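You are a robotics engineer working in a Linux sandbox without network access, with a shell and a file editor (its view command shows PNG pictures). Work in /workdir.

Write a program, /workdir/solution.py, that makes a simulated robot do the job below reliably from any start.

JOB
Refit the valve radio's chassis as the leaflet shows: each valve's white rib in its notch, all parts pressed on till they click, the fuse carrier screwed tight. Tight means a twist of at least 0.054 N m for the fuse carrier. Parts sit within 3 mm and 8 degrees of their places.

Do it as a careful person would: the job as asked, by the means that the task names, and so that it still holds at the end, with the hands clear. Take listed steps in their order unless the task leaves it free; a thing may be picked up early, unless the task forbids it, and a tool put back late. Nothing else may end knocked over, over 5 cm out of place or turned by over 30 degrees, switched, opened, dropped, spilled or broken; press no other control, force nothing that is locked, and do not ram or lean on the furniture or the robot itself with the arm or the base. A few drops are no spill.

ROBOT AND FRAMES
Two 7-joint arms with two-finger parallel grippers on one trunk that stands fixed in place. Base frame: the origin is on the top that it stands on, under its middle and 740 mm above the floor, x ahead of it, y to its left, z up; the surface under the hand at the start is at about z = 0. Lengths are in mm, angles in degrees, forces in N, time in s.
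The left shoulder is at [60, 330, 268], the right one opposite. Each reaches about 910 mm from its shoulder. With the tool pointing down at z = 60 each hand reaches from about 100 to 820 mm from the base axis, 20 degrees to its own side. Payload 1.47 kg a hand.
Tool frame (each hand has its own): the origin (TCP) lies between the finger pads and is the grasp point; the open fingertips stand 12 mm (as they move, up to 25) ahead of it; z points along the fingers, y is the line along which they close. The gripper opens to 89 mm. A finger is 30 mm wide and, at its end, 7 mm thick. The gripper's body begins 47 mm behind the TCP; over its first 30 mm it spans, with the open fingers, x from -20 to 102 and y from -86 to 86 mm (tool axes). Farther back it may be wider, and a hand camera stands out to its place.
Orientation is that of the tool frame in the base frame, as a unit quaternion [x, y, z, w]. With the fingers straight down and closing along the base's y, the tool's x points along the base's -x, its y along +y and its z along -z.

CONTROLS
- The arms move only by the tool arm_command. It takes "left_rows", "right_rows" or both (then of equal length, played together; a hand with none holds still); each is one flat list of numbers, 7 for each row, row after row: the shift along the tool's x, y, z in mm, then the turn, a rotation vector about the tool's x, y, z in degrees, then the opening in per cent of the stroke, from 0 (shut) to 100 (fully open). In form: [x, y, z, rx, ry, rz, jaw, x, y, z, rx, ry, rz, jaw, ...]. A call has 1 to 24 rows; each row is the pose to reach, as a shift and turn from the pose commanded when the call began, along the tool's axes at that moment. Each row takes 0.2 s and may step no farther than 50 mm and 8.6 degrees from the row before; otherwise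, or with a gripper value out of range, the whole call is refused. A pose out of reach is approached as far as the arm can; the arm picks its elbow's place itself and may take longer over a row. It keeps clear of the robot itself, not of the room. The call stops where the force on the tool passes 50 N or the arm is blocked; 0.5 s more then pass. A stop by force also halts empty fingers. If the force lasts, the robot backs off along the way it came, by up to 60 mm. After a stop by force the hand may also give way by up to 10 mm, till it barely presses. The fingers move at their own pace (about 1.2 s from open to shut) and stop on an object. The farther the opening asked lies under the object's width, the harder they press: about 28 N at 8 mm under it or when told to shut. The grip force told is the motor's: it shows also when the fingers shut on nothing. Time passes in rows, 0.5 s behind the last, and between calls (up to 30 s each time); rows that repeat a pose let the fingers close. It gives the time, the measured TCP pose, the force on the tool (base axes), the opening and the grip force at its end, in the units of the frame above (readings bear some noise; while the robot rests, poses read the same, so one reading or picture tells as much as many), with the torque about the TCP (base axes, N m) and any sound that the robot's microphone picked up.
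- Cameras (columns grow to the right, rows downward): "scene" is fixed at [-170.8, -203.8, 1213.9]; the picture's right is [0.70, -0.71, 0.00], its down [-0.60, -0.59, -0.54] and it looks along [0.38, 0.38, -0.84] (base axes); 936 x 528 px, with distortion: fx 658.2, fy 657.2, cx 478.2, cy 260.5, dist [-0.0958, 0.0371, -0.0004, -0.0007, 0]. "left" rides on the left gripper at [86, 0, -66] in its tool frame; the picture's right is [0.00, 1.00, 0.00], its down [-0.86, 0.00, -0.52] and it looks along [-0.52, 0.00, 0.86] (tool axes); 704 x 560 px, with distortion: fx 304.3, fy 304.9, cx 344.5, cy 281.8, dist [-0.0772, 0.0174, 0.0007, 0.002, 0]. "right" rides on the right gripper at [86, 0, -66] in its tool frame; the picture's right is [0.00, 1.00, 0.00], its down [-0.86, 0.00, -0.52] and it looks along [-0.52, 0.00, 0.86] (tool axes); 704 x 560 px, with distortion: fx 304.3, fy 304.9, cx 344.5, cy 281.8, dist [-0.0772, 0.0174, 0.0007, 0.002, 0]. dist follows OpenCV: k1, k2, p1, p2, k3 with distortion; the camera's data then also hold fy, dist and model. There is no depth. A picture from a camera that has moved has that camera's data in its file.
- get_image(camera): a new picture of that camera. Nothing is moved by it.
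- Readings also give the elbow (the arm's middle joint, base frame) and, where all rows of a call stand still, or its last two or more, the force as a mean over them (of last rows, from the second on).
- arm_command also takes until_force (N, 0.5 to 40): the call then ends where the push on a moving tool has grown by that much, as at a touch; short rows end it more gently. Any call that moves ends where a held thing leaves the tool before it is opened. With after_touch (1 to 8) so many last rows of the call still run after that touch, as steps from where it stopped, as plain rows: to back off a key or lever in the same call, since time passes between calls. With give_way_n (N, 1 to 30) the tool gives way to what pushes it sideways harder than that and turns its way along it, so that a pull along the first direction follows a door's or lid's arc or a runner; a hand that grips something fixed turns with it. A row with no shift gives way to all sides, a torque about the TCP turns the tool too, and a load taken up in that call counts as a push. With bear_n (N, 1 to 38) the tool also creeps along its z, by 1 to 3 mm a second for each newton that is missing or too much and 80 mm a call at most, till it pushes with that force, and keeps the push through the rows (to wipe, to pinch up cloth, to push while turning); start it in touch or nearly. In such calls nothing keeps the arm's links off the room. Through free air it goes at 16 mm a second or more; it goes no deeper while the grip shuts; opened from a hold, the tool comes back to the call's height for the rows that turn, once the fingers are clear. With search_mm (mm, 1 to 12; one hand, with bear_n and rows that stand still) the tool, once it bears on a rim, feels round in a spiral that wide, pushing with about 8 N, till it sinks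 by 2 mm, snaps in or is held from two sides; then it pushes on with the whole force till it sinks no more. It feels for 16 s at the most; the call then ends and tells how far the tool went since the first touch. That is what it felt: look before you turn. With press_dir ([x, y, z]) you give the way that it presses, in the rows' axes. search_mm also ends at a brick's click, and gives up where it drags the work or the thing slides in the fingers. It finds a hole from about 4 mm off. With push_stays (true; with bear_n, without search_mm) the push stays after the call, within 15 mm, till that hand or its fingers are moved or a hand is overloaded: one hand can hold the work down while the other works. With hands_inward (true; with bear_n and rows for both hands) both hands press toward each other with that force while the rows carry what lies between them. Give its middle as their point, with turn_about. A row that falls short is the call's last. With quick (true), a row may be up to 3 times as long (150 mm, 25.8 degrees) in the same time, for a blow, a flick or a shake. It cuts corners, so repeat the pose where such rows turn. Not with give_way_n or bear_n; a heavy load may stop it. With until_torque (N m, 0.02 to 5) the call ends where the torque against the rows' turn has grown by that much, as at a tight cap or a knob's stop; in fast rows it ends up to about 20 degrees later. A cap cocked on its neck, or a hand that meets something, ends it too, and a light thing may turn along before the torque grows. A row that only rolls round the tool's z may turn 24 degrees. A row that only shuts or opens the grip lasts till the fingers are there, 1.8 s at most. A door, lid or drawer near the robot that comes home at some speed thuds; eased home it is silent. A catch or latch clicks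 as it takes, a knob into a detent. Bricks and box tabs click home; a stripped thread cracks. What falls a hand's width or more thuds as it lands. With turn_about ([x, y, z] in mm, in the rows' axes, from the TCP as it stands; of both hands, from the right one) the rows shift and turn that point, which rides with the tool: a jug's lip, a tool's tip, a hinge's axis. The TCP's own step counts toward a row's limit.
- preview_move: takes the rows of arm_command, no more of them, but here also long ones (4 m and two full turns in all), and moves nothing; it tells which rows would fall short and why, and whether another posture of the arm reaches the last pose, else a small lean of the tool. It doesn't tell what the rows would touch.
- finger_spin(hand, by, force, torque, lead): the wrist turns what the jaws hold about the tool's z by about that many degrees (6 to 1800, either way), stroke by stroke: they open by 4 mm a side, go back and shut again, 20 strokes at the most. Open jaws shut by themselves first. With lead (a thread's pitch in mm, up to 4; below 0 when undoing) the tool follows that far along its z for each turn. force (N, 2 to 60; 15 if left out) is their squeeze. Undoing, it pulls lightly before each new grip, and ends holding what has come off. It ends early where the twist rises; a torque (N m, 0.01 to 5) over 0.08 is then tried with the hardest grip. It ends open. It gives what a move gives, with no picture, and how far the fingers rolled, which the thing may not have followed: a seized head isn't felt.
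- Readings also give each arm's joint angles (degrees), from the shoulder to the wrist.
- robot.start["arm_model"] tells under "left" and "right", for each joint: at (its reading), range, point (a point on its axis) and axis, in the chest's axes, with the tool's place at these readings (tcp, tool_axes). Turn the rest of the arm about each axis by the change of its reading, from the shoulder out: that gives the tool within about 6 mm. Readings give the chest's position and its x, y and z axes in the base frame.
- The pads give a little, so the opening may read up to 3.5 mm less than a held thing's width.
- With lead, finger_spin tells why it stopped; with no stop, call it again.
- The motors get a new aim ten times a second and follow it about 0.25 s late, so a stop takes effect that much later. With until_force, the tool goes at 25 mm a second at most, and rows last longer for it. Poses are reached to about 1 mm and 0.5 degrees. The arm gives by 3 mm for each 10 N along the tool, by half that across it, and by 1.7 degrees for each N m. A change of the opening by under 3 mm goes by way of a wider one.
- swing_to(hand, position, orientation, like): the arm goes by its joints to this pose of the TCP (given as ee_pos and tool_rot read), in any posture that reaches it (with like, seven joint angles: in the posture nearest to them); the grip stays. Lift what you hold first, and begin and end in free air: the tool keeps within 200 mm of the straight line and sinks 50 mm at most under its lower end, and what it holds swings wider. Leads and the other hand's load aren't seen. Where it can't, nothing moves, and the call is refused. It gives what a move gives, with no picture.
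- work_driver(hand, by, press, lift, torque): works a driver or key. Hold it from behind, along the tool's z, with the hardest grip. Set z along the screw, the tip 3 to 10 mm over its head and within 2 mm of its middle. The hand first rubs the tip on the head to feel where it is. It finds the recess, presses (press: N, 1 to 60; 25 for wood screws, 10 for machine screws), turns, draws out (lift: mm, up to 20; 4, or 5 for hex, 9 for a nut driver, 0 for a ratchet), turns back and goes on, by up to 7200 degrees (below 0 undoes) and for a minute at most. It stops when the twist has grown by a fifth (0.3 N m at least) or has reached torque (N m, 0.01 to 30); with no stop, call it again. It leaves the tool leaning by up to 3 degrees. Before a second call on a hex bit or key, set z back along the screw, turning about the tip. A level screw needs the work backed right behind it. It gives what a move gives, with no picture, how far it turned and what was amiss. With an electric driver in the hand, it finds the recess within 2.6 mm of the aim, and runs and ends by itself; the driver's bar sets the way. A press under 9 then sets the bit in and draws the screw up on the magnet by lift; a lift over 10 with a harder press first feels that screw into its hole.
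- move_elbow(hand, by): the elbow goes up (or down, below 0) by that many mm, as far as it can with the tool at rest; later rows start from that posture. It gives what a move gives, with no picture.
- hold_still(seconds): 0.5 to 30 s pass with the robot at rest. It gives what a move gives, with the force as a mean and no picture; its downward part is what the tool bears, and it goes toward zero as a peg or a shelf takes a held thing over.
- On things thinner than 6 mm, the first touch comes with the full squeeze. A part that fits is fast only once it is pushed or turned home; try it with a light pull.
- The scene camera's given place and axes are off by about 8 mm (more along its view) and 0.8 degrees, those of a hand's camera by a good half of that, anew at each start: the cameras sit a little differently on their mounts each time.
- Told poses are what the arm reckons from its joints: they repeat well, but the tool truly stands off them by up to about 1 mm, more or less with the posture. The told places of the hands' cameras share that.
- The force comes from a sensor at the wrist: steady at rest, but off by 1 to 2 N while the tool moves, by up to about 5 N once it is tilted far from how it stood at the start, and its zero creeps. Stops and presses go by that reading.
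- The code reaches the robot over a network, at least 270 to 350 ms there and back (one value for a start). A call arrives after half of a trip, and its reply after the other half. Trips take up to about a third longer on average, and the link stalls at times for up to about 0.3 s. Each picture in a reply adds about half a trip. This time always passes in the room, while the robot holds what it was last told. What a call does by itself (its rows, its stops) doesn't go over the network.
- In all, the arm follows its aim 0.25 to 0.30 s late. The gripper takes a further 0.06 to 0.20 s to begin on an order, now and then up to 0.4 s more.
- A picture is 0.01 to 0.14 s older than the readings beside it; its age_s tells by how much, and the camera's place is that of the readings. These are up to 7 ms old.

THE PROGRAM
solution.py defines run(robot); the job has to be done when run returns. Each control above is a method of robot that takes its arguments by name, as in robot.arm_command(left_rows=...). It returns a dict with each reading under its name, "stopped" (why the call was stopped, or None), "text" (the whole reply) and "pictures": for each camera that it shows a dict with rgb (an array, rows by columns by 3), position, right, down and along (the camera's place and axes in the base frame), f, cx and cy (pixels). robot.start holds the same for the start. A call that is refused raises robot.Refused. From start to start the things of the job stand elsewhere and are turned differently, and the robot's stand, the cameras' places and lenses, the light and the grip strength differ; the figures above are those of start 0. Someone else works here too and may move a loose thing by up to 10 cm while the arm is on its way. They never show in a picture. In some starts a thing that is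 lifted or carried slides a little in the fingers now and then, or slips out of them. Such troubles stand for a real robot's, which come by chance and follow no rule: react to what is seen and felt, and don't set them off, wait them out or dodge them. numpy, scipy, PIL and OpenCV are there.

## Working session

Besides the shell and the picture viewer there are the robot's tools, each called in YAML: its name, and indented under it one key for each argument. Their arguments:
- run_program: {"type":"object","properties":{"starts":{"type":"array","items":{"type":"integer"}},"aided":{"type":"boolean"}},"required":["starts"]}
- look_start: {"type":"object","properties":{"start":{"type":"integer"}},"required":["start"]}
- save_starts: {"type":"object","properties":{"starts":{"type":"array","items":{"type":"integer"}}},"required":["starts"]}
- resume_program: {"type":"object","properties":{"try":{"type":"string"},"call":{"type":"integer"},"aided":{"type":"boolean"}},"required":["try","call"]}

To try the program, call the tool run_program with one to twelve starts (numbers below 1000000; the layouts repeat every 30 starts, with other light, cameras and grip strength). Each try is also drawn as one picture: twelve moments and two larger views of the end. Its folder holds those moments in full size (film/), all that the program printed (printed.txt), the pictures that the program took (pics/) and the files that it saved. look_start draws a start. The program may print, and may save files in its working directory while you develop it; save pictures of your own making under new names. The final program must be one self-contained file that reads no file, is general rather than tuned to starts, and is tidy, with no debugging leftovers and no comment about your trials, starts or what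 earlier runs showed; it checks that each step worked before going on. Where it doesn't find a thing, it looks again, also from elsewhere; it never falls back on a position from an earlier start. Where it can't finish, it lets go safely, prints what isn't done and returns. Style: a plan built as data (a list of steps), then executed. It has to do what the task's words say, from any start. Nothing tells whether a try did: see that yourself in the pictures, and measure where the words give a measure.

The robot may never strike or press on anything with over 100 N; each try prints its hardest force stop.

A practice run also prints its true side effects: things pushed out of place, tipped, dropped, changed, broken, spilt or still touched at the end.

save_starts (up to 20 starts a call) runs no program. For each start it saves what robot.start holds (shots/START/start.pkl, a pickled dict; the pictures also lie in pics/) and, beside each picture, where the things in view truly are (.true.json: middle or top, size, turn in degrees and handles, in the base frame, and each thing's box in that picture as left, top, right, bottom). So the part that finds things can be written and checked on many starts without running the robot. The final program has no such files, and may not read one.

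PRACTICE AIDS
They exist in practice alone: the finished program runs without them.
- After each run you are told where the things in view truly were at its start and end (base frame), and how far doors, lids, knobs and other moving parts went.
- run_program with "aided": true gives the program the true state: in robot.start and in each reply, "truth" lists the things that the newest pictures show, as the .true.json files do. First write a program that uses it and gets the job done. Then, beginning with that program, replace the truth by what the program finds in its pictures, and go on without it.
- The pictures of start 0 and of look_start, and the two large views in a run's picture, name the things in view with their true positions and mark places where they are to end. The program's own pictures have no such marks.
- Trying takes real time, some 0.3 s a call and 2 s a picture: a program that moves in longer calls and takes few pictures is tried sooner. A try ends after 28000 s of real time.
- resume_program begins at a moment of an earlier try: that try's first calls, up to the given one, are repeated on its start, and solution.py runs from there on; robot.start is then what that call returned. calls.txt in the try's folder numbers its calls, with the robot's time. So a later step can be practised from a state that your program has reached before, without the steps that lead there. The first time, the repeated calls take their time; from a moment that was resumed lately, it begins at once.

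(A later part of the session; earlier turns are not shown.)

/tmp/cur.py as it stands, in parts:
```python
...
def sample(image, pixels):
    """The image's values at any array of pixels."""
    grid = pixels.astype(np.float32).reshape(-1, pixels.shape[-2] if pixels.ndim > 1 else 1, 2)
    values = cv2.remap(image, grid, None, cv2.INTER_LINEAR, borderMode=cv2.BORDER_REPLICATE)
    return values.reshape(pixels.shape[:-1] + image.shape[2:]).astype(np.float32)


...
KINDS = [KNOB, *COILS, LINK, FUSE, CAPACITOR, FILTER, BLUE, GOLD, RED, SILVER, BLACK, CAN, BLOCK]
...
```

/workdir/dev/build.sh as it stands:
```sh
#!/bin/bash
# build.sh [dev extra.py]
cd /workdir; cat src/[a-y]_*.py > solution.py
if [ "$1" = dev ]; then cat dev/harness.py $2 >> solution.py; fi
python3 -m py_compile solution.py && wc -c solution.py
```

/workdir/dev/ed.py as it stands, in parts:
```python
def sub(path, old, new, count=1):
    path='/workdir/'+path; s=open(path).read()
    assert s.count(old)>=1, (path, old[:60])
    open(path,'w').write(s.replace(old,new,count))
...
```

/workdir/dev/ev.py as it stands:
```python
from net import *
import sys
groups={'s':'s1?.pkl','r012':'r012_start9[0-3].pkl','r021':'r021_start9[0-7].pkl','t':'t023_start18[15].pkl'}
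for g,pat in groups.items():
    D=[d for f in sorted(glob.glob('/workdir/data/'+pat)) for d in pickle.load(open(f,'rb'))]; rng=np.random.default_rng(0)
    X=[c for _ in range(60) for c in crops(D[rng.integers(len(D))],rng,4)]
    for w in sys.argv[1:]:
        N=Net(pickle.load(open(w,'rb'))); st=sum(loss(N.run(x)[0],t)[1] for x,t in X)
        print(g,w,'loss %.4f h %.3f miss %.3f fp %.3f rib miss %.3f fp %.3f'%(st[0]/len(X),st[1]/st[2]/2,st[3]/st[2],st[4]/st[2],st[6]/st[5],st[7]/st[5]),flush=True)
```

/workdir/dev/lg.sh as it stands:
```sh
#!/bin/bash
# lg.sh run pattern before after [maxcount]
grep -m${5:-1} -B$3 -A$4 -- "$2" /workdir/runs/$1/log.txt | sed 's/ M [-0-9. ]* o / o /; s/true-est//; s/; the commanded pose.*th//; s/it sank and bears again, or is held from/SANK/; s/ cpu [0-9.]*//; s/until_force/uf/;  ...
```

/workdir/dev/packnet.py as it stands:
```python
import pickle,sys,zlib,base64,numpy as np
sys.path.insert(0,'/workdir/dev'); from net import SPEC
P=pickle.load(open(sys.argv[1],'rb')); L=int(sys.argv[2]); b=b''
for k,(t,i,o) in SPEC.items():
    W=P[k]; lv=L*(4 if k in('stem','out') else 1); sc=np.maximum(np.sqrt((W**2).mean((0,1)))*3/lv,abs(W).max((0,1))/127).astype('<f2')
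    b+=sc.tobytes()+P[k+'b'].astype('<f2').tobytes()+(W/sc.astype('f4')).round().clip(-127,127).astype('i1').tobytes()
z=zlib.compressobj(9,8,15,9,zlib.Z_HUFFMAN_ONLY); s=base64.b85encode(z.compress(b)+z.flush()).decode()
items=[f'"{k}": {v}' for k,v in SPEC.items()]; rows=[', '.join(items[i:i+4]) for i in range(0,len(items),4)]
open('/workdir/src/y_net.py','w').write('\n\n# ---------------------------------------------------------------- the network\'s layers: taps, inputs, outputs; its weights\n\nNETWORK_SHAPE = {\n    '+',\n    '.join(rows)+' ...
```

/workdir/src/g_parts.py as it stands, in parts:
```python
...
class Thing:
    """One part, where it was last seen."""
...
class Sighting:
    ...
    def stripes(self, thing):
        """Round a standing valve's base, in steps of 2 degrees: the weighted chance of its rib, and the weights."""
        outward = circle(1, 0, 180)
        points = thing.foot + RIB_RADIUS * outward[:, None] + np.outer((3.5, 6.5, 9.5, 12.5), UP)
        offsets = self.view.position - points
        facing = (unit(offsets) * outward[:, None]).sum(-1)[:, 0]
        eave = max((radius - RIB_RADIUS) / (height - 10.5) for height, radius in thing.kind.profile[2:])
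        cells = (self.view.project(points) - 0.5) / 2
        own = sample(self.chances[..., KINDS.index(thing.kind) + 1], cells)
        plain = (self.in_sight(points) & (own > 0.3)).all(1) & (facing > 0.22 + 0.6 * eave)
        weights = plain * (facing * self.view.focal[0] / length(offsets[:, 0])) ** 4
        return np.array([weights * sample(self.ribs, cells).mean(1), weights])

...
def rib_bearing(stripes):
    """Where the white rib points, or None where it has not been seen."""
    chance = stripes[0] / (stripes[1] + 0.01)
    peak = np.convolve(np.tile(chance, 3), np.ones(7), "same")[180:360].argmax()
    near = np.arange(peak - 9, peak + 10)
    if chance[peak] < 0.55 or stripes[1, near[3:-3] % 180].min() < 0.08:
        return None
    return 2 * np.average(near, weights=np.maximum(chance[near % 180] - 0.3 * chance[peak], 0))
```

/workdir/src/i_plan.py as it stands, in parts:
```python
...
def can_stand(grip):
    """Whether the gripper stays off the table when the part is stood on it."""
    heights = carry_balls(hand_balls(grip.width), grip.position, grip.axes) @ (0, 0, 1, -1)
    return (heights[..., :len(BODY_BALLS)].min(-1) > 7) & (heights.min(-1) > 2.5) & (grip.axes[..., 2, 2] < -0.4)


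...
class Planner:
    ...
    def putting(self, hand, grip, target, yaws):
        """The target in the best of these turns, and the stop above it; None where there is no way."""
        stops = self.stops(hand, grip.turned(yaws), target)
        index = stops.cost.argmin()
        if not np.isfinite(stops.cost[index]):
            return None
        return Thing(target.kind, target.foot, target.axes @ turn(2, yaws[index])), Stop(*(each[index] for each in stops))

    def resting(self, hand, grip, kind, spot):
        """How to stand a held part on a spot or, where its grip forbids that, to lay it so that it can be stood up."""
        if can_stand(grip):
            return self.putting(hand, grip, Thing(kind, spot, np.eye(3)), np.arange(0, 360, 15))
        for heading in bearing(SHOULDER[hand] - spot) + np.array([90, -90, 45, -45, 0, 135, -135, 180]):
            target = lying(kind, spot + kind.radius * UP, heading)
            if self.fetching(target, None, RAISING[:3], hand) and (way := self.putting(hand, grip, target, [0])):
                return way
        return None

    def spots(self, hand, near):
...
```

```bash
cd /workdir; cp -r src src_024; python3 - <<'E'
import sys; sys.path.insert(0,'dev')
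from ed import *
sub('src/g_parts.py','''        own = sample(self.chances[..., KINDS.index(thing.kind) + 1], cells)
''','''        own = sample(self.chances[..., KINDS.index(thing.kind) + 1] + self.ribs, cells)
''')
sub('src/g_parts.py','if chance[peak] < 0.55 or','if chance[peak] < 0.35 or')
sub('src/i_plan.py','''        """How to stand a held part on a spot or, where its grip forbids that, to lay it so that it can be stood up."""
        if can_stand(grip):
            return self.putting(hand, grip, Thing(kind, spot, np.eye(3)), np.arange(0, 360, 15))
''','''        """How to stand a held part on a spot or, where its grip forbids that, to lay it so that it can be stood up.

        A valve is best stood with its rib toward the robot; one whose rib was not seen is so turned round.
        """
        if can_stand(grip):
            target = Thing(kind, spot, np.eye(3))
            return (kind.keyed and self.putting(hand, grip, target, np.arange(120, 241, 15))
                    or self.putting(hand, grip, target, np.arange(0, 360, 15)))
''')
E
cd dev; cat mock1.py | head -80; OMP_NUM_THREADS=1 timeout 500 python3 mock1.py 28 10
```

```text
"""kinematic mock with true things: feasibility of the plan on all layouts"""
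from labels import *
class Mock:
    class Refused(Exception): pass
    def __init__(s,n):
        s.start=pickle.load(open(f'/workdir/shots/{n}/start.pkl','rb')); s.q={h:np.array(s.start[h+'_joint angles']) for h in HANDS}; s.t=0; s.ns=0; s.op={h:88.8 for h in HANDS}; s.job=None
    def rep(s,text=''):
        r={'text':text,'stopped':None,'time':s.t}
        for h in HANDS:
            p,R=tool_pose(h,s.q[h]); r.update({h+'_ee_pos':p,h+'_tool_rot':Rotation.from_matrix(R).as_quat(),h+'_joint angles':s.q[h],h+'_opening':s.op[h],h+'_wrist_force':[0,0,0],h+'_moment':[0,0,0]})
        return r
    def swing_to(s,hand,position,orientation,like): s.t+=swing_time(s.q[hand],np.array(like)); s.q[hand]=np.array(like); s.ns+=1; return s.rep()
    def finger_spin(s,**k): s.t+=8; return s.rep('rose to the torque')
    def arm_command(s,**k):
        h='left' if 'left_rows' in k else 'right'; rows=np.reshape(k[h+'_rows'],(-1,7)); s.t+=.85+.2*len(rows); p,R=tool_pose(h,s.q[h])
        stop=None; text=''; d=R@rows[-1,:3]
        if k.get('until_force') and s.job.part and s.floor is not None:
            gap=s.job.held().foot[2]-s.floor
            if gap+d[2]<0: d=d*gap/-d[2]; stop='touch'; text='heard: snap'
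        if length(d)>1e-6:
            q=glide(h,s.q[h],d)[-1]
            if np.isnan(q).any(): print('   glide fails',p.round(),d.round())
            else: s.q[h]=q
        o=rows[-1,6]*.888
        if abs(s.op[h]-o-12)>.01: s.op[h]=o+12 if abs(s.op[h]-o-22)<.01 and s.job.way_up is not None and length(rows[-1,:3])<1e-6 and len(rows)==1 else o
        return {**s.rep(text),'stopped':stop}
def fake(job,n):
    b=job.bench; b.chassis.state=CAL[n]['state'].copy(); r=ROOM[str(n)]; b.leaflet=r['leaf']; b.edges=np.array([r['back'],r['edge']]); b.edge_found=True; b.covered[:]=1
    b.loose=[Thing(k,f,A,1,3) for k,f,A in static_things(n)]
    class S:
        chassis_found=chassis_due=100; twisted=0
        support=staticmethod(lambda t:(1,1))
        as_told=staticmethod(lambda p:p)
    def look(hand,held=None):
        b.looks+=1; job.robot.t+=.6
        for t in b.loose: t.seen=b.looks
        return S
    b.look=look; job.scout.find_rib=lambda t:True
def trial(n,change=None,plan=None):
    t=time.time(); m=Mock(n); job=m.job=Fitter(m); fake(job,n); log=[]; pick=job.pick; sd=job.set_down; lower=job.lower; m.floor=None
    job.scout.find=lambda kind,count:job.bench.stock(kind)[:count]
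    def p2(th,h,g,st): log.append(h[0]+('%d'%round(np.degrees(np.arccos(-g.axes[2,2].clip(-1,1)))) if g.axes[2,2]>-.99 else '')+('[%.0f]'%bearing(g.position+g.axes@CAMERA) if th.kind.keyed else '')); return pick(th,h,g,st)
    def s2(near): log.append('<'+job.part.kind.name.split()[-2]+'>'); return sd(near)
    def l2(target,entry): m.floor=target.foot[2]; return lower(target,entry)
    job.pick=p2; job.set_down=s2; job.lower=l2
    if change: change(job)
    execute(job); attempt(job,job.wind_up)
    print(n,len(job.bench.fitted),'cpu %.0f sim %.0f swings %d'%(time.time()-t,m.t,m.ns),' '.join(log),flush=True)
    return job
if __name__=='__main__':
  PATIENCE=5; execute.__globals__['PATIENCE']=5
  for n in map(int,sys.argv[1:]): trial(n)
trouble: the left arm finds no clear way
trouble: the left arm finds no clear way
trouble: the left arm finds no clear way
28 20 cpu 78 sim 691 swings 73 r r r30 l30 l30 l45 l30 l l l15 <fuse> l l15 r30 r30 r15 r r30[-15] r15[30] r[-0] l[-0] l30[-0] r r30 r
10 20 cpu 24 sim 735 swings 66 l15 l15 l15 <brown> l l15[-0] <black> l30 l l15 l15 <fuse> l l l15 l15 l l l[-0] l[-0] l15[-0] l[-0] l[-0] l l l
```

```bash
cd /workdir; dev/build.sh dev
```

```text
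170510 solution.py
```

run_program:
  starts: [240,244,248,250,252,260,261,264,268,255]
  aided: true

```text
start 240: the program ran to its end; ended at 971 s after 415 calls; force stops 0; side effects: none; picture: runs/025_start240/film.png
truly, at the start (base frame, mm): radio chassis middle [332.0, 370.0, 48.0], turned -90.0 degrees; red valve middle [134.0, 658.0, 38.0], turned 126.0 degrees; screening can middle [585.0, 51.0, 32.0], turned -170.0 degrees; gold valve middle [237.0, 633.0, 38.0], turned 68.0 degrees; screening can middle [343.0, 63.0, 32.0], turned 115.0 degrees; blue valve middle [65.0, 724.0, 38.0], turned 176.0 degrees; screening can middle [209.0, -1.0, 32.0], turned -3.0 degrees; square filter can middle [484.0, 89.0, 26.0], turned 36.0 degrees; square filter can middle [196.0, 108.0, 26.0], turned 114.0 degrees; black valve middle [503.0, 616.0, 48.0], turned -62.0 degrees; silver valve middle [472.0, 854.0, 46.0], turned 46.0 degrees; orange capacitor middle [462.0, 30.0, 29.0], turned -27.0 degrees; orange capacitor middle [278.0, 106.0, 29.0], turned 20.0 degrees; fuse carrier middle [63.0, 556.0, 14.0], turned 177.0 degrees; white voltage link middle [482.0, 186.0, 12.0], turned -59.0 degrees; green wave coil middle [290.0, 627.0, 18.0], turned -11.0 degrees
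truly, at the end (base frame, mm): radio chassis middle [331.0, 370.0, 48.0], turned -90.0 degrees; red valve middle [342.0, 505.0, 83.0], turned -87.0 degrees; screening can middle [342.0, 505.0, 77.0], turned -110.0 degrees; gold valve middle [343.0, 385.0, 83.0], turned -90.0 degrees; screening can middle [343.0, 385.0, 77.0], turned -154.0 degrees; blue valve middle [344.0, 265.0, 83.0], turned -89.0 degrees; screening can middle [344.0, 265.0, 77.0], turned 12.0 degrees; square filter can middle [343.0, 445.0, 71.0], turned 90.0 degrees; square filter can middle [344.0, 325.0, 71.0], turned -180.0 degrees; black valve middle [405.0, 505.0, 93.0], turned -94.0 degrees; silver valve middle [406.0, 442.0, 91.0], turned -89.0 degrees; orange capacitor middle [406.0, 383.0, 75.0], turned 33.0 degrees; orange capacitor middle [407.0, 326.0, 75.0], turned 50.0 degrees; fuse carrier middle [409.0, 224.0, 97.0], turned 120.0 degrees; white voltage link middle [408.0, 261.0, 95.0], turned -89.0 degrees; purple wave coil middle [269.0, 427.0, 63.0], turned -145.0 degrees
trouble: the purple coil is not seen where it was
trouble: the purple coil is not seen where it was
20 of 20 parts are fitted
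time 970.9 cpu 84

start 244: the program ran to its end; ended at 1135 s after 479 calls; force stops 0; side effects: none; picture: runs/025_start244/film.png
truly, at the start (base frame, mm): radio chassis middle [305.0, 175.0, 48.0], turned -88.0 degrees; red valve middle [408.0, 410.0, 38.0], turned -59.0 degrees; screening can middle [435.0, -90.0, 32.0], turned -171.0 degrees; gold valve middle [63.0, 197.0, 38.0], turned -61.0 degrees; screening can middle [206.0, -55.0, 32.0], turned -51.0 degrees; screening can middle [99.0, 44.0, 32.0], turned 122.0 degrees; square filter can middle [130.0, 125.0, 26.0], turned -23.0 degrees; square filter can middle [49.0, -181.0, 26.0], turned 55.0 degrees; black valve middle [326.0, 458.0, 48.0], turned 179.0 degrees; orange capacitor middle [544.0, -123.0, 29.0], turned -60.0 degrees; orange capacitor middle [267.0, -90.0, 29.0], turned 118.0 degrees; fuse carrier middle [212.0, 512.0, 14.0], turned -95.0 degrees; white voltage link middle [348.0, -113.0, 12.0], turned 34.0 degrees; yellow wave coil middle [272.0, 487.0, 18.0], turned 51.0 degrees; purple wave coil middle [433.0, 475.0, 18.0], turned -179.0 degrees; brown knob middle [357.0, -218.0, 10.0], turned -79.0 degrees
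truly, at the end (base frame, mm): radio chassis middle [305.0, 175.0, 48.0], turned -88.0 degrees; red valve middle [312.0, 311.0, 83.0], turned -87.0 degrees; screening can middle [312.0, 311.0, 77.0], turned -109.0 degrees; gold valve middle [316.0, 191.0, 83.0], turned -88.0 degrees; screening can middle [316.0, 191.0, 77.0], turned -8.0 degrees; blue valve middle [320.0, 71.0, 83.0], turned -87.0 degrees; screening can middle [320.0, 71.0, 77.0], turned 124.0 degrees; square filter can middle [314.0, 251.0, 71.0], turned 2.0 degrees; square filter can middle [318.0, 131.0, 71.0], turned 2.0 degrees; black valve middle [375.0, 313.0, 93.0], turned -86.0 degrees; silver valve middle [378.0, 250.0, 91.0], turned -88.0 degrees; orange capacitor middle [381.0, 133.0, 74.0], turned -118.0 degrees; orange capacitor middle [380.0, 190.0, 75.0], turned -165.0 degrees; fuse carrier middle [386.0, 32.0, 97.0], turned 60.0 degrees; white voltage link middle [384.0, 69.0, 95.0], turned 92.0 degrees; green wave coil middle [238.0, 321.0, 63.0], turned 117.0 degrees
20 of 20 parts are fitted
time 1134.7 cpu 100

start 248: the program ran to its end; ended at 1060 s after 442 calls; force stops 0; side effects: none; picture: runs/025_start248/film.png
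truly, at the start (base frame, mm): radio chassis middle [340.0, 100.0, 48.0], turned -90.0 degrees; red valve middle [293.0, 430.0, 38.0], turned 174.0 degrees; screening can middle [359.0, -261.0, 32.0], turned -98.0 degrees; gold valve middle [379.0, 432.0, 38.0], turned 170.0 degrees; screening can middle [182.0, -162.0, 32.0], turned 18.0 degrees; blue valve middle [484.0, 206.0, 38.0], turned -177.0 degrees; screening can middle [107.0, -38.0, 32.0], turned -116.0 degrees; square filter can middle [334.0, -128.0, 26.0], turned -30.0 degrees; square filter can middle [545.0, -222.0, 26.0], turned 165.0 degrees; black valve middle [102.0, 110.0, 48.0], turned 68.0 degrees; silver valve middle [381.0, 337.0, 46.0], turned 80.0 degrees; orange capacitor middle [437.0, -117.0, 29.0], turned -93.0 degrees; orange capacitor middle [644.0, -211.0, 29.0], turned 90.0 degrees; fuse carrier middle [468.0, 408.0, 14.0], turned -42.0 degrees; white voltage link middle [200.0, -83.0, 12.0], turned -73.0 degrees; green wave coil middle [292.0, 494.0, 18.0], turned 98.0 degrees
truly, at the end (base frame, mm): radio chassis middle [339.0, 100.0, 48.0], turned -90.0 degrees; red valve middle [351.0, 235.0, 83.0], turned -91.0 degrees; screening can middle [351.0, 235.0, 77.0], turned -128.0 degrees; gold valve middle [351.0, 115.0, 83.0], turned -90.0 degrees; screening can middle [351.0, 115.0, 77.0], turned -43.0 degrees; blue valve middle [351.0, -5.0, 83.0], turned -90.0 degrees; screening can middle [351.0, -5.0, 77.0], turned -27.0 degrees; square filter can middle [351.0, 175.0, 71.0], turned 0.0 degrees; square filter can middle [351.0, 55.0, 71.0], turned 180.0 degrees; black valve middle [414.0, 235.0, 93.0], turned -89.0 degrees; silver valve middle [414.0, 172.0, 91.0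], turned -88.0 degrees; orange capacitor middle [415.0, 112.0, 75.0], turned -64.0 degrees; orange capacitor middle [414.0, 55.0, 75.0], turned 89.0 degrees; fuse carrier middle [415.0, -46.0, 97.0], turned -67.0 degrees; white voltage link middle [415.0, -9.0, 95.0], turned -90.0 degrees; green wave coil middle [277.0, 248.0, 63.0], turned -5.0 degrees
trouble: things round the white voltage link are not as they were
trouble: things round the white voltage link are not as they were
trouble: things round the white voltage link are not as they were
20 of 20 parts are fitted
time 1060.2 cpu 93

start 250: the program ran to its end; ended at 1247 s after 524 calls; force stops 0; side effects: none; picture: runs/025_start250/film.png
truly, at the start (base frame, mm): radio chassis middle [301.0, 253.0, 48.0], turned 81.0 degrees; red valve middle [135.0, 487.0, 38.0], turned -175.0 degrees; screening can middle [466.0, -188.0, 32.0], turned -35.0 degrees; gold valve middle [194.0, 538.0, 38.0], turned 10.0 degrees; screening can middle [388.0, -33.0, 32.0], turned -107.0 degrees; blue valve middle [361.0, 519.0, 38.0], turned -10.0 degrees; screening can middle [254.0, -91.0, 32.0], turned 141.0 degrees; square filter can middle [146.0, 30.0, 26.0], turned -3.0 degrees; square filter can middle [387.0, -153.0, 26.0], turned -176.0 degrees; black valve middle [42.0, 503.0, 48.0], turned -26.0 degrees; silver valve middle [269.0, 593.0, 46.0], turned 62.0 degrees; orange capacitor middle [326.0, -7.0, 29.0], turned -51.0 degrees; orange capacitor middle [207.0, 14.0, 29.0], turned -50.0 degrees; fuse carrier middle [513.0, 459.0, 14.0], turned -34.0 degrees; white voltage link middle [430.0, 20.0, 12.0], turned -68.0 degrees; green wave coil middle [68.0, 173.0, 18.0],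 turned -57.0 degrees
truly, at the end (base frame, mm): radio chassis middle [300.0, 253.0, 48.0], turned 81.0 degrees; red valve middle [268.0, 122.0, 83.0], turned 81.0 degrees; screening can middle [267.0, 122.0, 77.0], turned -104.0 degrees; gold valve middle [287.0, 240.0, 83.0], turned 82.0 degrees; screening can middle [286.0, 241.0, 77.0], turned -27.0 degrees; blue valve middle [306.0, 359.0, 83.0], turned 81.0 degrees; screening can middle [305.0, 359.0, 77.0], turned -139.0 degrees; square filter can middle [277.0, 181.0, 71.0], turned 81.0 degrees; square filter can middle [296.0, 300.0, 71.0], turned 171.0 degrees; black valve middle [205.0, 132.0, 93.0], turned 82.0 degrees; silver valve middle [215.0, 194.0, 91.0], turned 80.0 degrees; orange capacitor middle [233.0, 310.0, 75.0], turned 14.0 degrees; orange capacitor middle [225.0, 253.0, 75.0], turned -28.0 degrees; fuse carrier middle [248.0, 410.0, 97.0], turned -146.0 degrees; white voltage link middle [243.0, 373.0, 95.0], turned 81.0 degrees; green wave coil middle [338.0, 98.0, 63.0], turned -82.0 degrees
trouble: the yellow coil is not seen where it was
trouble: the black valve does not click home
20 of 20 parts are fitted
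time 1247.1 cpu 108

start 252: the program ran to its end; ended at 1075 s after 489 calls; force stops 0; side effects: none; picture: runs/025_start252/film.png
truly, at the start (base frame, mm): radio chassis middle [330.0, 270.0, 48.0], turned -90.0 degrees; red valve middle [316.0, 541.0, 38.0], turned 180.0 degrees; screening can middle [417.0, -28.0, 32.0], turned 118.0 degrees; gold valve middle [494.0, 756.0, 38.0], turned -177.0 degrees; screening can middle [181.0, -32.0, 32.0], turned -41.0 degrees; blue valve middle [66.0, 654.0, 38.0], turned 39.0 degrees; screening can middle [91.0, 0.0, 32.0], turned -176.0 degrees; square filter can middle [455.0, -156.0, 26.0], turned -44.0 degrees; square filter can middle [210.0, 33.0, 26.0], turned 130.0 degrees; black valve middle [127.0, 486.0, 48.0], turned -146.0 degrees; silver valve middle [203.0, 503.0, 46.0], turned -156.0 degrees; orange capacitor middle [477.0, 288.0, 29.0], turned -170.0 degrees; orange capacitor middle [288.0, -89.0, 29.0], turned -102.0 degrees; fuse carrier middle [392.0, 479.0, 14.0], turned 71.0 degrees; white voltage link middle [203.0, -102.0, 12.0], turned 43.0 degrees; green wave coil middle [391.0, 561.0, 18.0], turned 119.0 degrees
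truly, at the end (base frame, mm): radio chassis middle [330.0, 270.0, 48.0], turned -90.0 degrees; red valve middle [341.0, 405.0, 83.0], turned -90.0 degrees; screening can middle [342.0, 405.0, 77.0], turned 178.0 degrees; gold valve middle [341.0, 285.0, 83.0], turned -90.0 degrees; screening can middle [342.0, 285.0, 77.0], turned 31.0 degrees; blue valve middle [341.0, 165.0, 83.0], turned -88.0 degrees; screening can middle [342.0, 165.0, 77.0], turned 107.0 degrees; square filter can middle [342.0, 225.0, 71.0], turned 0.0 degrees; square filter can middle [342.0, 345.0, 71.0], turned -180.0 degrees; black valve middle [405.0, 405.0, 93.0], turned -93.0 degrees; silver valve middle [405.0, 342.0, 91.0], turned -91.0 degrees; orange capacitor middle [404.0, 282.0, 75.0], turned -179.0 degrees; orange capacitor middle [405.0, 226.0, 75.0], turned -73.0 degrees; fuse carrier middle [406.0, 124.0, 97.0], turned 15.0 degrees; white voltage link middle [406.0, 161.0, 95.0], turned 90.0 degrees; green wave coil middle [268.0, 418.0, 63.0], turned 149.0 degrees
20 of 20 parts are fitted
time 1074.8 cpu 98

start 260: the program ran to its end; ended at 5222 s after 2235 calls; force stops 0; side effects: none; picture: runs/025_start260/film.png
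truly, at the start (base frame, mm): radio chassis middle [340.0, -50.0, 48.0], turned -90.0 degrees; red valve middle [532.0, 323.0, 38.0], turned -119.0 degrees; screening can middle [277.0, -302.0, 32.0], turned -11.0 degrees; gold valve middle [383.0, 264.0, 38.0], turned -174.0 degrees; screening can middle [615.0, -346.0, 32.0], turned -134.0 degrees; blue valve middle [541.0, 236.0, 38.0], turned 46.0 degrees; screening can middle [497.0, -330.0, 32.0], turned -147.0 degrees; square filter can middle [484.0, -459.0, 26.0], turned 124.0 degrees; square filter can middle [479.0, -178.0, 26.0], turned -86.0 degrees; black valve middle [408.0, 202.0, 48.0], turned 26.0 degrees; silver valve middle [404.0, 461.0, 46.0], turned 11.0 degrees; orange capacitor middle [330.0, -386.0, 29.0], turned 123.0 degrees; orange capacitor middle [172.0, -135.0, 29.0], turned -177.0 degrees; fuse carrier middle [339.0, 357.0, 14.0], turned -77.0 degrees; white voltage link middle [200.0, -331.0, 12.0], turned 17.0 degrees; green wave coil middle [349.0, 168.0, 18.0], turned -93.0 degrees
truly, at the end (base frame, mm): radio chassis middle [339.0, -50.0, 48.0], turned -90.0 degrees; red valve middle [351.0, 85.0, 83.0], turned -90.0 degrees; screening can middle [340.0, -283.0, 20.0], turned 170.0 degrees; gold valve middle [351.0, -35.0, 83.0], turned -90.0 degrees; screening can middle [351.0, -35.0, 77.0], turned -74.0 degrees; blue valve middle [351.0, -155.0, 83.0], turned -87.0 degrees; screening can middle [351.0, -155.0, 77.0], turned 168.0 degrees; square filter can middle [351.0, -95.0, 71.0], turned -180.0 degrees; square filter can middle [351.0, 25.0, 71.0], turned -90.0 degrees; black valve middle [414.0, 85.0, 93.0], turned -90.0 degrees; silver valve middle [414.0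, 22.0, 91.0], turned -89.0 degrees; orange capacitor middle [414.0, -94.0, 75.0], turned -162.0 degrees; orange capacitor middle [413.0, -39.0, 75.0], turned 168.0 degrees; fuse carrier middle [415.0, -196.0, 97.0], turned -136.0 degrees; white voltage link middle [415.0, -159.0, 95.0], turned 90.0 degrees; green wave coil middle [277.0, 98.0, 63.0], turned -107.0 degrees
trouble: things round the blue valve are not as they were
trouble: the screening can has slipped out of the fingers
trouble: no screening can is to be seen
trouble: no screening can is to be seen
trouble: no screening can is to be seen
trouble: no screening can is to be seen
trouble: no screening can is to be seen
trouble: no screening can is to be seen
trouble: no screening can is to be seen
trouble: no screening can is to be seen
trouble: no screening can is to be seen
trouble: no screening can is to be seen
GIVEN UP screening can (-135, 12, 45)
19 of 19 parts are fitted
time 5221.7 cpu 594

start 261: the program ran to its end; ended at 1260 s after 540 calls; force stops 0; side effects: none; picture: runs/025_start261/film.png
truly, at the start (base frame, mm): radio chassis middle [353.0, 149.0, 48.0], turned -95.0 degrees; screening can middle [599.0, -80.0, 32.0], turned -147.0 degrees; gold valve middle [206.0, 368.0, 38.0], turned -98.0 degrees; screening can middle [181.0, -90.0, 32.0], turned -173.0 degrees; blue valve middle [361.0, 470.0, 38.0], turned -24.0 degrees; screening can middle [285.0, -86.0, 32.0], turned 48.0 degrees; square filter can middle [167.0, 19.0, 26.0], turned 36.0 degrees; square filter can middle [137.0, -225.0, 26.0], turned -53.0 degrees; black valve middle [292.0, 635.0, 48.0], turned -76.0 degrees; silver valve middle [404.0, 649.0, 46.0], turned 172.0 degrees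; orange capacitor middle [363.0, -121.0, 29.0], turned -116.0 degrees; orange capacitor middle [376.0, -266.0, 29.0], turned 11.0 degrees; fuse carrier middle [248.0, 491.0, 14.0], turned -161.0 degrees; green wave coil middle [118.0, 204.0, 18.0], turned -41.0 degrees; yellow wave coil middle [173.0, 239.0, 18.0], turned 44.0 degrees; purple wave coil middle [151.0, 435.0, 18.0], turned 60.0 degrees
truly, at the end (base frame, mm): radio chassis middle [353.0, 149.0, 48.0], turned -95.0 degrees; red valve middle [376.0, 283.0, 83.0], turned -96.0 degrees; screening can middle [377.0, 283.0, 77.0], turned -34.0 degrees; gold valve middle [366.0, 163.0, 83.0], turned -95.0 degrees; screening can middle [366.0, 163.0, 77.0], turned -154.0 degrees; blue valve middle [355.0, 44.0, 83.0], turned -95.0 degrees; screening can middle [356.0, 44.0, 77.0], turned 28.0 degrees; square filter can middle [361.0, 103.0, 71.0], turned -5.0 degrees; square filter can middle [371.0, 223.0, 71.0], turned -95.0 degrees; black valve middle [439.0, 277.0, 93.0], turned -97.0 degrees; silver valve middle [434.0, 215.0, 91.0], turned -93.0 degrees; orange capacitor middle [429.0, 156.0, 75.0], turned -82.0 degrees; orange capacitor middle [424.0, 99.0, 75.0], turned 66.0 degrees; fuse carrier middle [416.0, -3.0, 97.0], turned 47.0 degrees; white voltage link middle [419.0, 34.0, 95.0], turned -95.0 degrees; green wave coil middle [304.0, 302.0, 63.0], turned 14.0 degrees
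trouble: things round the white voltage link are not as they were
trouble: the square filter can is not seen where it was
20 of 20 parts are fitted
time 1259.9 cpu 125

start 264: the program ran to its end; ended at 1062 s after 439 calls; force stops 0; side effects: none; picture: runs/025_start264/film.png
truly, at the start (base frame, mm): radio chassis middle [340.0, 55.0, 48.0], turned -91.0 degrees; red valve middle [140.0, 52.0, 38.0], turned -174.0 degrees; screening can middle [156.0, 122.0, 32.0], turned -75.0 degrees; gold valve middle [468.0, 380.0, 38.0], turned -93.0 degrees; screening can middle [406.0, -164.0, 32.0], turned 52.0 degrees; blue valve middle [157.0, 454.0, 38.0], turned -126.0 degrees; screening can middle [410.0, -274.0, 32.0], turned 108.0 degrees; square filter can middle [166.0, -94.0, 26.0], turned -90.0 degrees; square filter can middle [147.0, -35.0, 26.0], turned 22.0 degrees; black valve middle [457.0, 293.0, 48.0], turned -7.0 degrees; silver valve middle [367.0, 363.0, 46.0], turned -143.0 degrees; orange capacitor middle [486.0, -285.0, 29.0], turned -73.0 degrees; orange capacitor middle [219.0, -237.0, 29.0], turned 18.0 degrees; fuse carrier middle [374.0, 296.0, 14.0], turned 58.0 degrees; white voltage link middle [642.0, -194.0, 12.0], turned -159.0 degrees; green wave coil middle [486.0, 180.0, 18.0], turned 141.0 degrees
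truly, at the end (base frame, mm): radio chassis middle [339.0, 54.0, 48.0], turned -91.0 degrees; red valve middle [352.0, 189.0, 83.0], turned -90.0 degrees; screening can middle [352.0, 189.0, 77.0], turned -50.0 degrees; gold valve middle [351.0, 69.0, 83.0], turned -89.0 degrees; screening can middle [351.0, 69.0, 77.0], turned 141.0 degrees; blue valve middle [350.0, -51.0, 83.0], turned -90.0 degrees; screening can middle [350.0, -51.0, 77.0], turned -178.0 degrees; square filter can middle [350.0, 9.0, 71.0], turned -90.0 degrees; square filter can middle [352.0, 129.0, 71.0], turned 0.0 degrees; black valve middle [415.0, 189.0, 93.0], turned -89.0 degrees; silver valve middle [415.0, 126.0, 91.0], turned -90.0 degrees; orange capacitor middle [413.0, 8.0, 75.0], turned -59.0 degrees; orange capacitor middle [414.0, 66.0, 75.0], turned 33.0 degrees; green wave coil middle [278.0, 203.0, 63.0], turned 125.0 degrees; yellow wave coil middle [278.0, 158.0, 63.0], turned 10.0 degrees; purple wave coil middle [277.0, 113.0, 63.0], turned 57.0 degrees
trouble: things round the square filter can are not as they were
trouble: the screening can is not seen where it was
20 of 20 parts are fitted
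time 1062.0 cpu 92

start 268: the program ran to its end; ended at 1260 s after 531 calls; force stops 0; side effects: none; picture: runs/025_start268/film.png
truly, at the start (base frame, mm): radio chassis middle [347.0, -52.0, 48.0], turned -89.0 degrees; red valve middle [412.0, 189.0, 38.0], turned 139.0 degrees; screening can middle [460.0, -273.0, 32.0], turned -98.0 degrees; gold valve middle [109.0, 55.0, 38.0], turned 25.0 degrees; screening can middle [147.0, -231.0, 32.0], turned -177.0 degrees; blue valve middle [178.0, 335.0, 38.0], turned 87.0 degrees; screening can middle [267.0, -329.0, 32.0], turned -27.0 degrees; square filter can middle [111.0, -29.0, 26.0], turned 111.0 degrees; square filter can middle [320.0, -429.0, 26.0], turned -92.0 degrees; black valve middle [117.0, 169.0, 48.0], turned -70.0 degrees; silver valve middle [450.0, 424.0, 46.0], turned 111.0 degrees; fuse carrier middle [202.0, 286.0, 14.0], turned 156.0 degrees; white voltage link middle [325.0, -334.0, 12.0], turned -119.0 degrees; green wave coil middle [554.0, 293.0, 18.0], turned 42.0 degrees; yellow wave coil middle [338.0, 204.0, 18.0], turned 23.0 degrees; purple wave coil middle [60.0, 200.0, 18.0], turned -46.0 degrees
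truly, at the end (base frame, mm): radio chassis middle [346.0, -52.0, 48.0], turned -89.0 degrees; red valve middle [356.0, 83.0, 83.0], turned -85.0 degrees; screening can middle [359.0, -157.0, 77.0], turned -67.0 degrees; gold valve middle [358.0, -37.0, 83.0], turned -87.0 degrees; screening can middle [358.0, -37.0, 77.0], turned -102.0 degrees; blue valve middle [359.0, -157.0, 83.0], turned -89.0 degrees; screening can middle [357.0, 83.0, 77.0], turned -74.0 degrees; square filter can middle [357.0, 23.0, 71.0], turned 91.0 degrees; square filter can middle [359.0, -97.0, 71.0], turned 0.0 degrees; black valve middle [420.0, 84.0, 93.0], turned -89.0 degrees; silver valve middle [420.0, 21.0, 91.0], turned -92.0 degrees; orange capacitor middle [421.0, -97.0, 75.0], turned 87.0 degrees; orange capacitor middle [421.0, -39.0, 75.0], turned -27.0 degrees; fuse carrier middle [424.0, -197.0, 97.0], turned 70.0 degrees; white voltage link middle [423.0, -160.0, 95.0], turned -89.0 degrees; green wave coil middle [283.0, 95.0, 63.0], turned -18.0 degrees
trouble: the left arm's swing was stopped: stopped (left hand): the arm was blocked (upper arm on something outside); the commanded pose is now the measured one
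trouble: the left arm's swing was stopped: stopped (left hand): the arm was blocked (upper arm on something outside); the commanded pose is now the measured one
trouble: the left arm's swing was stopped: stopped (left hand): the arm was blocked (upper arm on something outside); the commanded pose is now the measured one
trouble: the left arm's swing was stopped: stopped (left hand): the arm was blocked (upper arm on something outside); the commanded pose is now the measured one
trouble: the left arm's swing was stopped: stopped (left hand): the arm was blocked (upper arm on something outside); the commanded pose is now the measured one
trouble: the left arm's swing was stopped: stopped (left hand): the arm was blocked (upper arm on something outside); the commanded pose is now the measured one
trouble: the left arm's swing was stopped: stopped (left hand): the arm was blocked (upper arm on something outside); the commanded pose is now the measured one
trouble: the purple coil is not seen where it was
POP ['red valve']
trouble: the valve under the can has come loose
20 of 20 parts are fitted
time 1260.0 cpu 126

start 255: the program ran to its end; ended at 1080 s after 463 calls; force stops 0; side effects: none; picture: runs/025_start255/film.png
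truly, at the start (base frame, mm): radio chassis middle [358.0, 19.0, 48.0], turned 89.0 degrees; red valve middle [119.0, 6.0, 38.0], turned 27.0 degrees; gold valve middle [334.0, 294.0, 38.0], turned -69.0 degrees; screening can middle [604.0, -206.0, 32.0], turned -172.0 degrees; blue valve middle [225.0, 323.0, 38.0], turned -123.0 degrees; screening can middle [323.0, -273.0, 32.0], turned 57.0 degrees; square filter can middle [519.0, -183.0, 26.0], turned 55.0 degrees; square filter can middle [139.0, -233.0, 26.0], turned 14.0 degrees; black valve middle [285.0, 442.0, 48.0], turned -91.0 degrees; silver valve middle [388.0, 374.0, 46.0], turned -150.0 degrees; orange capacitor middle [555.0, -341.0, 29.0], turned 56.0 degrees; orange capacitor middle [435.0, -208.0, 29.0], turned -95.0 degrees; fuse carrier middle [333.0, 362.0, 14.0], turned -119.0 degrees; white voltage link middle [384.0, -248.0, 12.0], turned 135.0 degrees; green wave coil middle [197.0, -11.0, 18.0], turned 145.0 degrees; yellow wave coil middle [450.0, 236.0, 18.0], turned -7.0 degrees
truly, at the end (base frame, mm): radio chassis middle [357.0, 19.0, 48.0], turned 89.0 degrees; red valve middle [344.0, -116.0, 83.0], turned 93.0 degrees; screening can middle [344.0, -116.0, 77.0], turned 165.0 degrees; gold valve middle [345.0, 4.0, 83.0], turned 90.0 degrees; screening can middle [345.0, 4.0, 77.0], turned -143.0 degrees; blue valve middle [347.0, 124.0, 83.0], turned 91.0 degrees; screening can middle [346.0, 124.0, 77.0], turned 57.0 degrees; square filter can middle [344.0, -56.0, 71.0], turned 89.0 degrees; square filter can middle [346.0, 64.0, 71.0], turned 89.0 degrees; black valve middle [281.0, -115.0, 93.0], turned 87.0 degrees; silver valve middle [281.0, -52.0, 91.0],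 turned 91.0 degrees; orange capacitor middle [283.0, 64.0, 75.0], turned 100.0 degrees; orange capacitor middle [283.0, 8.0, 75.0], turned -96.0 degrees; fuse carrier middle [283.0, 166.0, 97.0], turned -133.0 degrees; white voltage link middle [283.0, 129.0, 95.0], turned 89.0 degrees; green wave coil middle [417.0, -130.0, 63.0], turned 129.0 degrees
20 of 20 parts are fitted
time 1079.9 cpu 98
```

```bash
cd /workdir; tail -2 /tmp/w5.txt; ls -la dev/w5.pkl; ls -lad --time-style=full-iso runs/025*/log.txt | awk '{print $7,$9}'; df -h /workdir | tail -1
```

```text
44750 9626 loss 0.1860 h 0.122 miss 0.134 fp 0.093 rib miss 0.567 fp 0.364
45000 9671 loss 0.1770 h 0.118 miss 0.135 fp 0.092 rib miss 0.559 fp 0.384
-rw-r--r-- 1 agent agent 331612 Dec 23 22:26 dev/w5.pkl
21:22:59.515451318 runs/025_start240/log.txt
21:29:45.083433104 runs/025_start244/log.txt
21:26:05.415442969 runs/025_start248/log.txt
21:33:27.147423132 runs/025_start250/log.txt
21:26:27.587441974 runs/025_start252/log.txt
21:26:12.963442630 runs/025_start255/log.txt
23:03:20.859180906 runs/025_start260/log.txt
21:33:55.879421841 runs/025_start261/log.txt
21:25:49.811443670 runs/025_start264/log.txt
21:35:15.451418268 runs/025_start268/log.txt
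/dev/vda        252G   14G   68G  17% /
```

```bash
cd /workdir; W=190 dev/lg.sh 025_start260 "slipped out" 14 12; echo; W=220 dev/lg.sh 025_start268 "swing was stopped" 8 30
```

```text
 354 arm_c l 867.4 {'bear_n': 8, 'search_mm': 3} [414.7 85.1 115.3] F [ 0.5 -0.5 0.6] o 40.8 21.8 SANK the left went: [0.8, 0.5, -0.7] heard: snap
 355 arm_c l 868.9 [414.7 85.1 115.3] F [ 0.7 -0.2 0.0] o 51.1 0.1 
 356 arm_c l 870.8 [414.8 85.3 211.3] F [ 0.6 0.0 -0.1] o 51.1 0.1 
 357 look l chassis 148/175 [-0.6 -0.1 0.1] target [ 0.0 0.1 -0.0] yaw -0.1 tilt 0 doubt 0.0 trust 0.0 UNSEEN
== pick screening can right [ 276.5 -301.7 0.0] pitch 0 cost 16 standing
 358 swing l 874.8 [415.1 425.3 392.2] F [ 0.8 -0.3 0.2] o 51.1 0.0 
 359 swing r 877.4 [ 276.1 -301.4 204.2] F [ 0.4 0.4 -0.7] o 40.8 0.0 
 360 arm_c r 879.1 [ 276.2 -301.7 204.2] F [ 0.3 0.5 -0.8] o 49.2 0.0 
 361 look r chassis 82/94 [0.3 1.0 0.4] target [ 0.6 -0.7 0.0] tilt 0 doubt 0.9 trust 4.0
 362 arm_c r 882.9 [ 276.9 -301.2 96.1] F [ 0.6 0.4 -0.5] o 48.8 0.0 
 363 look r chassis 43/58 [0.2 0.2 0.8] target [ 0.1 -0.7 0.0] tilt 0 doubt 0.5 trust 4.0
 364 arm_c r 886.5 {'uf': 4} [ 277.7 -301.2 61.0] F [ 0.5 0.5 -0.5] o 48.8 0.0 
 365 arm_c r 888.0 [ 277.6 -301.2 61.1] F [ 0.3 0.4 -0.1] o 38.4 21.9 
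 366 arm_c r 890.4 [ 277.6 -301.0 167.4] F [ 0.3 0.6 -0.1] o 26.8 0.1 the held thing left the tool; the comman
trouble: the screening can has slipped out of the fingers
 367 swing r 893.8 [193.7 70.3 305.5] F [ 0.2 0.4 -0.6] o 26.8 0.0 
 368 look r chassis 184/207 [ 0.0 1.2 -0.3] 
 369 swing r 897.6 [ 349.2 -395.7 261.6] F [ 0.5 0.4 -0.4] o 26.8 0.0 
 370 look r chassis 170/189 [ 0.3 -0.4 0.3] 
 371 swing r 902.5 [318.9 187.2 214.3] F [ 0.5 0.4 -0.5] o 26.8 0.0 
 372 look r chassis 84/100 [ 0.8 0.1 -0.3] 
 373 swing r 905.9 [ 384.4 -196.2 326.1] F [ 0.3 0.5 -0.4] o 26.8 0.0 
 374 swing r 908.6 [ 188.3 -439.4 231.6] F [ 0.5 0.5 -0.7] o 26.8 0.1 
 375 look r chassis 0/25 
 376 swing r 913.1 [ 89.2 -78.0 328.0] F [ 0.6 0.4 -0.8] o 26.8 0.0 
 377 look r chassis 225/253 [-0.1 0.3 0.0] 
 378 swing r 918.0 [ 486.0 -293.0 305.2] F [ 0.3 0.3 -0.6] o 26.8 0.1 

 108 look l chassis 0/28 target no truth doubt 0.8 trust 4.0
 109 arm_c l 257.4 {'uf': 4} [ 56.9 196.1 43.2] F [-0.1 0.1 0.1] o 30.8 0.1 
 110 arm_c l 259.1 [ 56.9 196.2 43.3] F [-0.1 0.2 0.0] o 21.2 27.9 
 111 arm_c l 261.4 [ 56.9 196.5 174.5] F [ 0.3 0.2 -0.5] o 21.2 27.9 
== fit purple coil [284.3 5.2 45.3] tcp z 88.5
 112 swing l 266.9 [ 2.2 142.7 228.3] F [ 0.2 -0.2 -0.5] o 21.2 28.0 
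 113 swing l 268.6 [-21.1 135.2 224.4] F [ 0.1 -0.2 -0.6] o 21.2 27.8 
 114 swing l 270.4 [ 2.2 123.2 237.9] F [-0.3 0.2 -0.4] o 21.2 27.5 the arm was blocked (upper arm on someth the left upper arm leant on something, up to 50 N hardest press of base, trunk or arm so far: 35 N stops so far
trouble: the left arm's swing was stopped: stopped (left hand): the arm was blocked (upper arm on something outside)e measured one
== set down
 115 swing l 272.8 [-65.0 155.7 236.9] F [-0.3 0.0 -0.3] o 21.2 27.6 the left upper arm leant on something, up to 15 N hardest press of base, trunk or arm so far: 35 N stops so far: 1
 116 swing l 274.9 [-32.6 129.1 254.2] F [-0.1 0.1 -0.3] o 21.2 28.0 the arm was blocked (upper arm on someth the left upper arm leant on something, up to 127 N hardest press of base, trunk or arm so far: 109 N stops so 
trouble: the left arm's swing was stopped: stopped (left hand): the arm was blocked (upper arm on something outside)e measured one
== set down
 117 swing l 277.5 [-64.6 155.0 237.4] F [-0.4 0.1 -0.1] o 21.2 27.8 the left upper arm leant on something, up to 16 N hardest press of base, trunk or arm so far: 109 N stops so far: 2
 118 swing l 279.3 [-31.5 129.1 253.2] F [-0.1 0.0 -0.4] o 21.2 28.3 the arm was blocked (upper arm on someth the left upper arm leant on something, up to 47 N hardest press of base, trunk or arm so far: 109 N stops so f
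trouble: the left arm's swing was stopped: stopped (left hand): the arm was blocked (upper arm on something outside)e measured one
== set down
 119 swing l 282.0 [-64.9 155.8 237.9] F [-0.1 -0.1 -0.1] o 21.2 28.0 the left upper arm leant on something, up to 11 N hardest press of base, trunk or arm so far: 109 N stops so far: 3
 120 swing l 283.8 [-30.2 129.4 253.0] F [-0.2 -0.2 -0.4] o 21.2 28.2 the arm was blocked (upper arm on someth the left upper arm leant on something, up to 38 N hardest press of base, trunk or arm so far: 109 N stops so 
trouble: the left arm's swing was stopped: stopped (left hand): the arm was blocked (upper arm on something outside)e measured one
== set down
 121 swing l 286.3 [-64.9 155.3 237.1] F [-0.3 0.1 -0.2] o 21.2 27.9 hardest press of base, trunk or arm so far: 109 N stops so far: 4
 122 swing l 288.1 [-31.3 128.9 253.4] F [-0.2 0.3 -0.6] o 21.2 28.1 the arm was blocked (upper arm on someth the left upper arm leant on something, up to 41 N hardest press of base, trunk or arm so far: 109 N stops so f
trouble: the left arm's swing was stopped: stopped (left hand): the arm was blocked (upper arm on something outside)e measured one
== set down
 123 swing l 290.9 [-65.0 155.2 237.0] F [-0.2 0.0 -0.4] o 21.2 28.0 the left upper arm leant on something, up to 11 N hardest press of base, trunk or arm so far: 109 N stops so far: 5
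 124 swing l 292.8 [-30.6 129.3 254.0] F [-0.4 0.1 -0.5] o 21.2 27.2 the arm was blocked (upper arm on someth the left upper arm leant on something, up to 41 N hardest press of base, trunk or arm so far: 109 N stops so f
trouble: the left arm's swing was stopped: stopped (left hand): the arm was blocked (upper arm on something outside)e measured one
== set down
 125 swing l 295.3 [-65.0 155.4 237.2] F [-0.2 0.1 -0.6] o 21.2 27.8 hardest press of base, trunk or arm so far: 109 N stops so far: 6
 126 swing l 297.9 [-32.2 128.2 254.0] F [-0.3 0.2 -0.4] o 21.2 27.0 the arm was blocked (upper arm on someth the left upper arm leant on something, up to 123 N hardest press of base, trunk or arm so far: 109 N stops so 
trouble: the left arm's swing was stopped: stopped (left hand): the arm was blocked (upper arm on something outside)e measured one
== set down
 127 swing l 305.4 [-121.4 184.7 208.4] F [-0.2 0.1 -0.2] o 21.2 28.1 hardest press of base, trunk or arm so far: 109 N stops so far: 7
 128 swing l 306.8 [ 8.4 90.4 327.3] F [ 0.0 -0.1 -0.5] o 21.2 27.4 hardest press of base, trunk or arm so far: 109 N stops so far: 7
 129 swing l 309.8 [400.1 78.6 456.0] F [ 0.0 -0.2 -0.4] o 21.2 28.0 hardest press of base, trunk or arm so far: 109 N stops so far: 7
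 130 swing l 311.6 [514.8 325.5 225.4] F [-0.4 0.0 -0.5] o 21.2 28.0 hardest press of base, trunk or arm so far: 109 N stops so far: 7
 131 swing l 312.9 [574.8 385.8 175.6] F [-0.6 0.0 -0.1] o 21.2 28.3 hardest press of base, trunk or arm so far: 109 N stops so far: 7
```

```bash
cd /workdir/dev; export OMP_NUM_THREADS=1; (python3 ev.py w4.pkl w5.pkl > /tmp/ev.txt 2>&1 &); cp ../src/y_net.py /tmp/y_net4.py; cd ..; python3 dev/packnet.py dev/w5.pkl 12; ls -la src/y_net.py; sed -n '/^== pick purple coil left \[ *5/,+14p' runs/025_start268/log.txt | head -30 | cut -c1-330; grep -n "" runs/025_start268/calls.txt | sed -n 108,120p | cut -c1-400
```

```text
56479
-rw-r--r-- 1 agent agent 57437 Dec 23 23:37 src/y_net.py
== pick purple coil left [571.3 388.3   0.0] pitch 0 cost 10 standing
   139 swing l 329.1  [571.8 387.8 170.7] F [-0.1  0.1 -0.6] M -0.02 -0.01 0.0 o 31.6 0.1  hardest press of base, trunk or arm so far: 109 N stops so far: 7
   140 arm_c l 330.6  [571.7 388.9 170.4] F [-0.1  0.1 -0.1] M -0.02 -0.03 0.01 o 31.6 0.0  hardest press of base, trunk or arm so far: 109 N stops so far: 7
   141 look l chassis 72/74 [ 0.0  0.2 -0.3] target true-est no truth doubt 1.0 trust 4.0 cpu 0.5
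   142 arm_c l 334.0  [571.5 388.6  68.5] F [0.0 0.1 0.0] M -0.02 0.0 0.01 o 31.6 0.0  hardest press of base, trunk or arm so far: 109 N stops so far: 7
   143 look l chassis 0/0  target true-est no truth doubt 1.2 trust -1.8 UNSEEN cpu 0.6
trouble: the purple coil is not seen where it was
   144 arm_c l 337.2  [571.5 388.5 170.6] F [-0.4  0.0 -0.4] M -0.01 -0.06 0.01 o 31.6 0.2  hardest press of base, trunk or arm so far: 109 N stops so far: 7
== pick purple coil left [544.8 459.7   0.0] pitch 0 cost 31 standing
   145 swing l 339.6  [544.9 459.9 169.8] F [-0.1  0.2 -0.4] M -0.03 -0.02 0.01 o 31.6 0.0  hardest press of base, trunk or arm so far: 109 N stops so far: 7
   146 arm_c l 341.1  [544.9 459.6 169.9] F [-0.1  0.1 -0.5] M -0.02 -0.02 0.0 o 31.6 0.0  hardest press of base, trunk or arm so far: 109 N stops so far: 7
   147 look l chassis 0/1  target true-est no truth doubt 1.0 trust 3.6 cpu 0.4
   148 arm_c l 344.5  [544.5 460.1  68.9] F [ 0.0  0.1 -0.1] M -0.02 -0.01 0.01 o 31.6 0.1  hardest press of base, trunk or arm so far: 109 N stops so far: 7
   149 look l chassis 0/0  target true-est no truth doubt 0.5 trust 4.0 cpu 0.4
   150 arm_c l 347.9 {'until_force': 4} [544.6 459.6  38.8] F [ 0.1  0.0 -0.5] M -0.01 0.0 0.0 o 31.6 0.1  hardest press of base, trunk or arm so far: 109 N stops so far: 7
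108:108 254.2 s get_image
109:109 257.4 s arm_command
110:110 259.1 s arm_command
111:111 261.4 s arm_command
112:112 266.9 s swing_to
113:113 268.6 s swing_to
114:114 270.4 s swing_to
115:115 272.8 s swing_to
116:116 274.9 s swing_to
117:117 277.5 s swing_to
118:118 279.3 s swing_to
119:119 282.0 s swing_to
120:120 283.8 s swing_to
```

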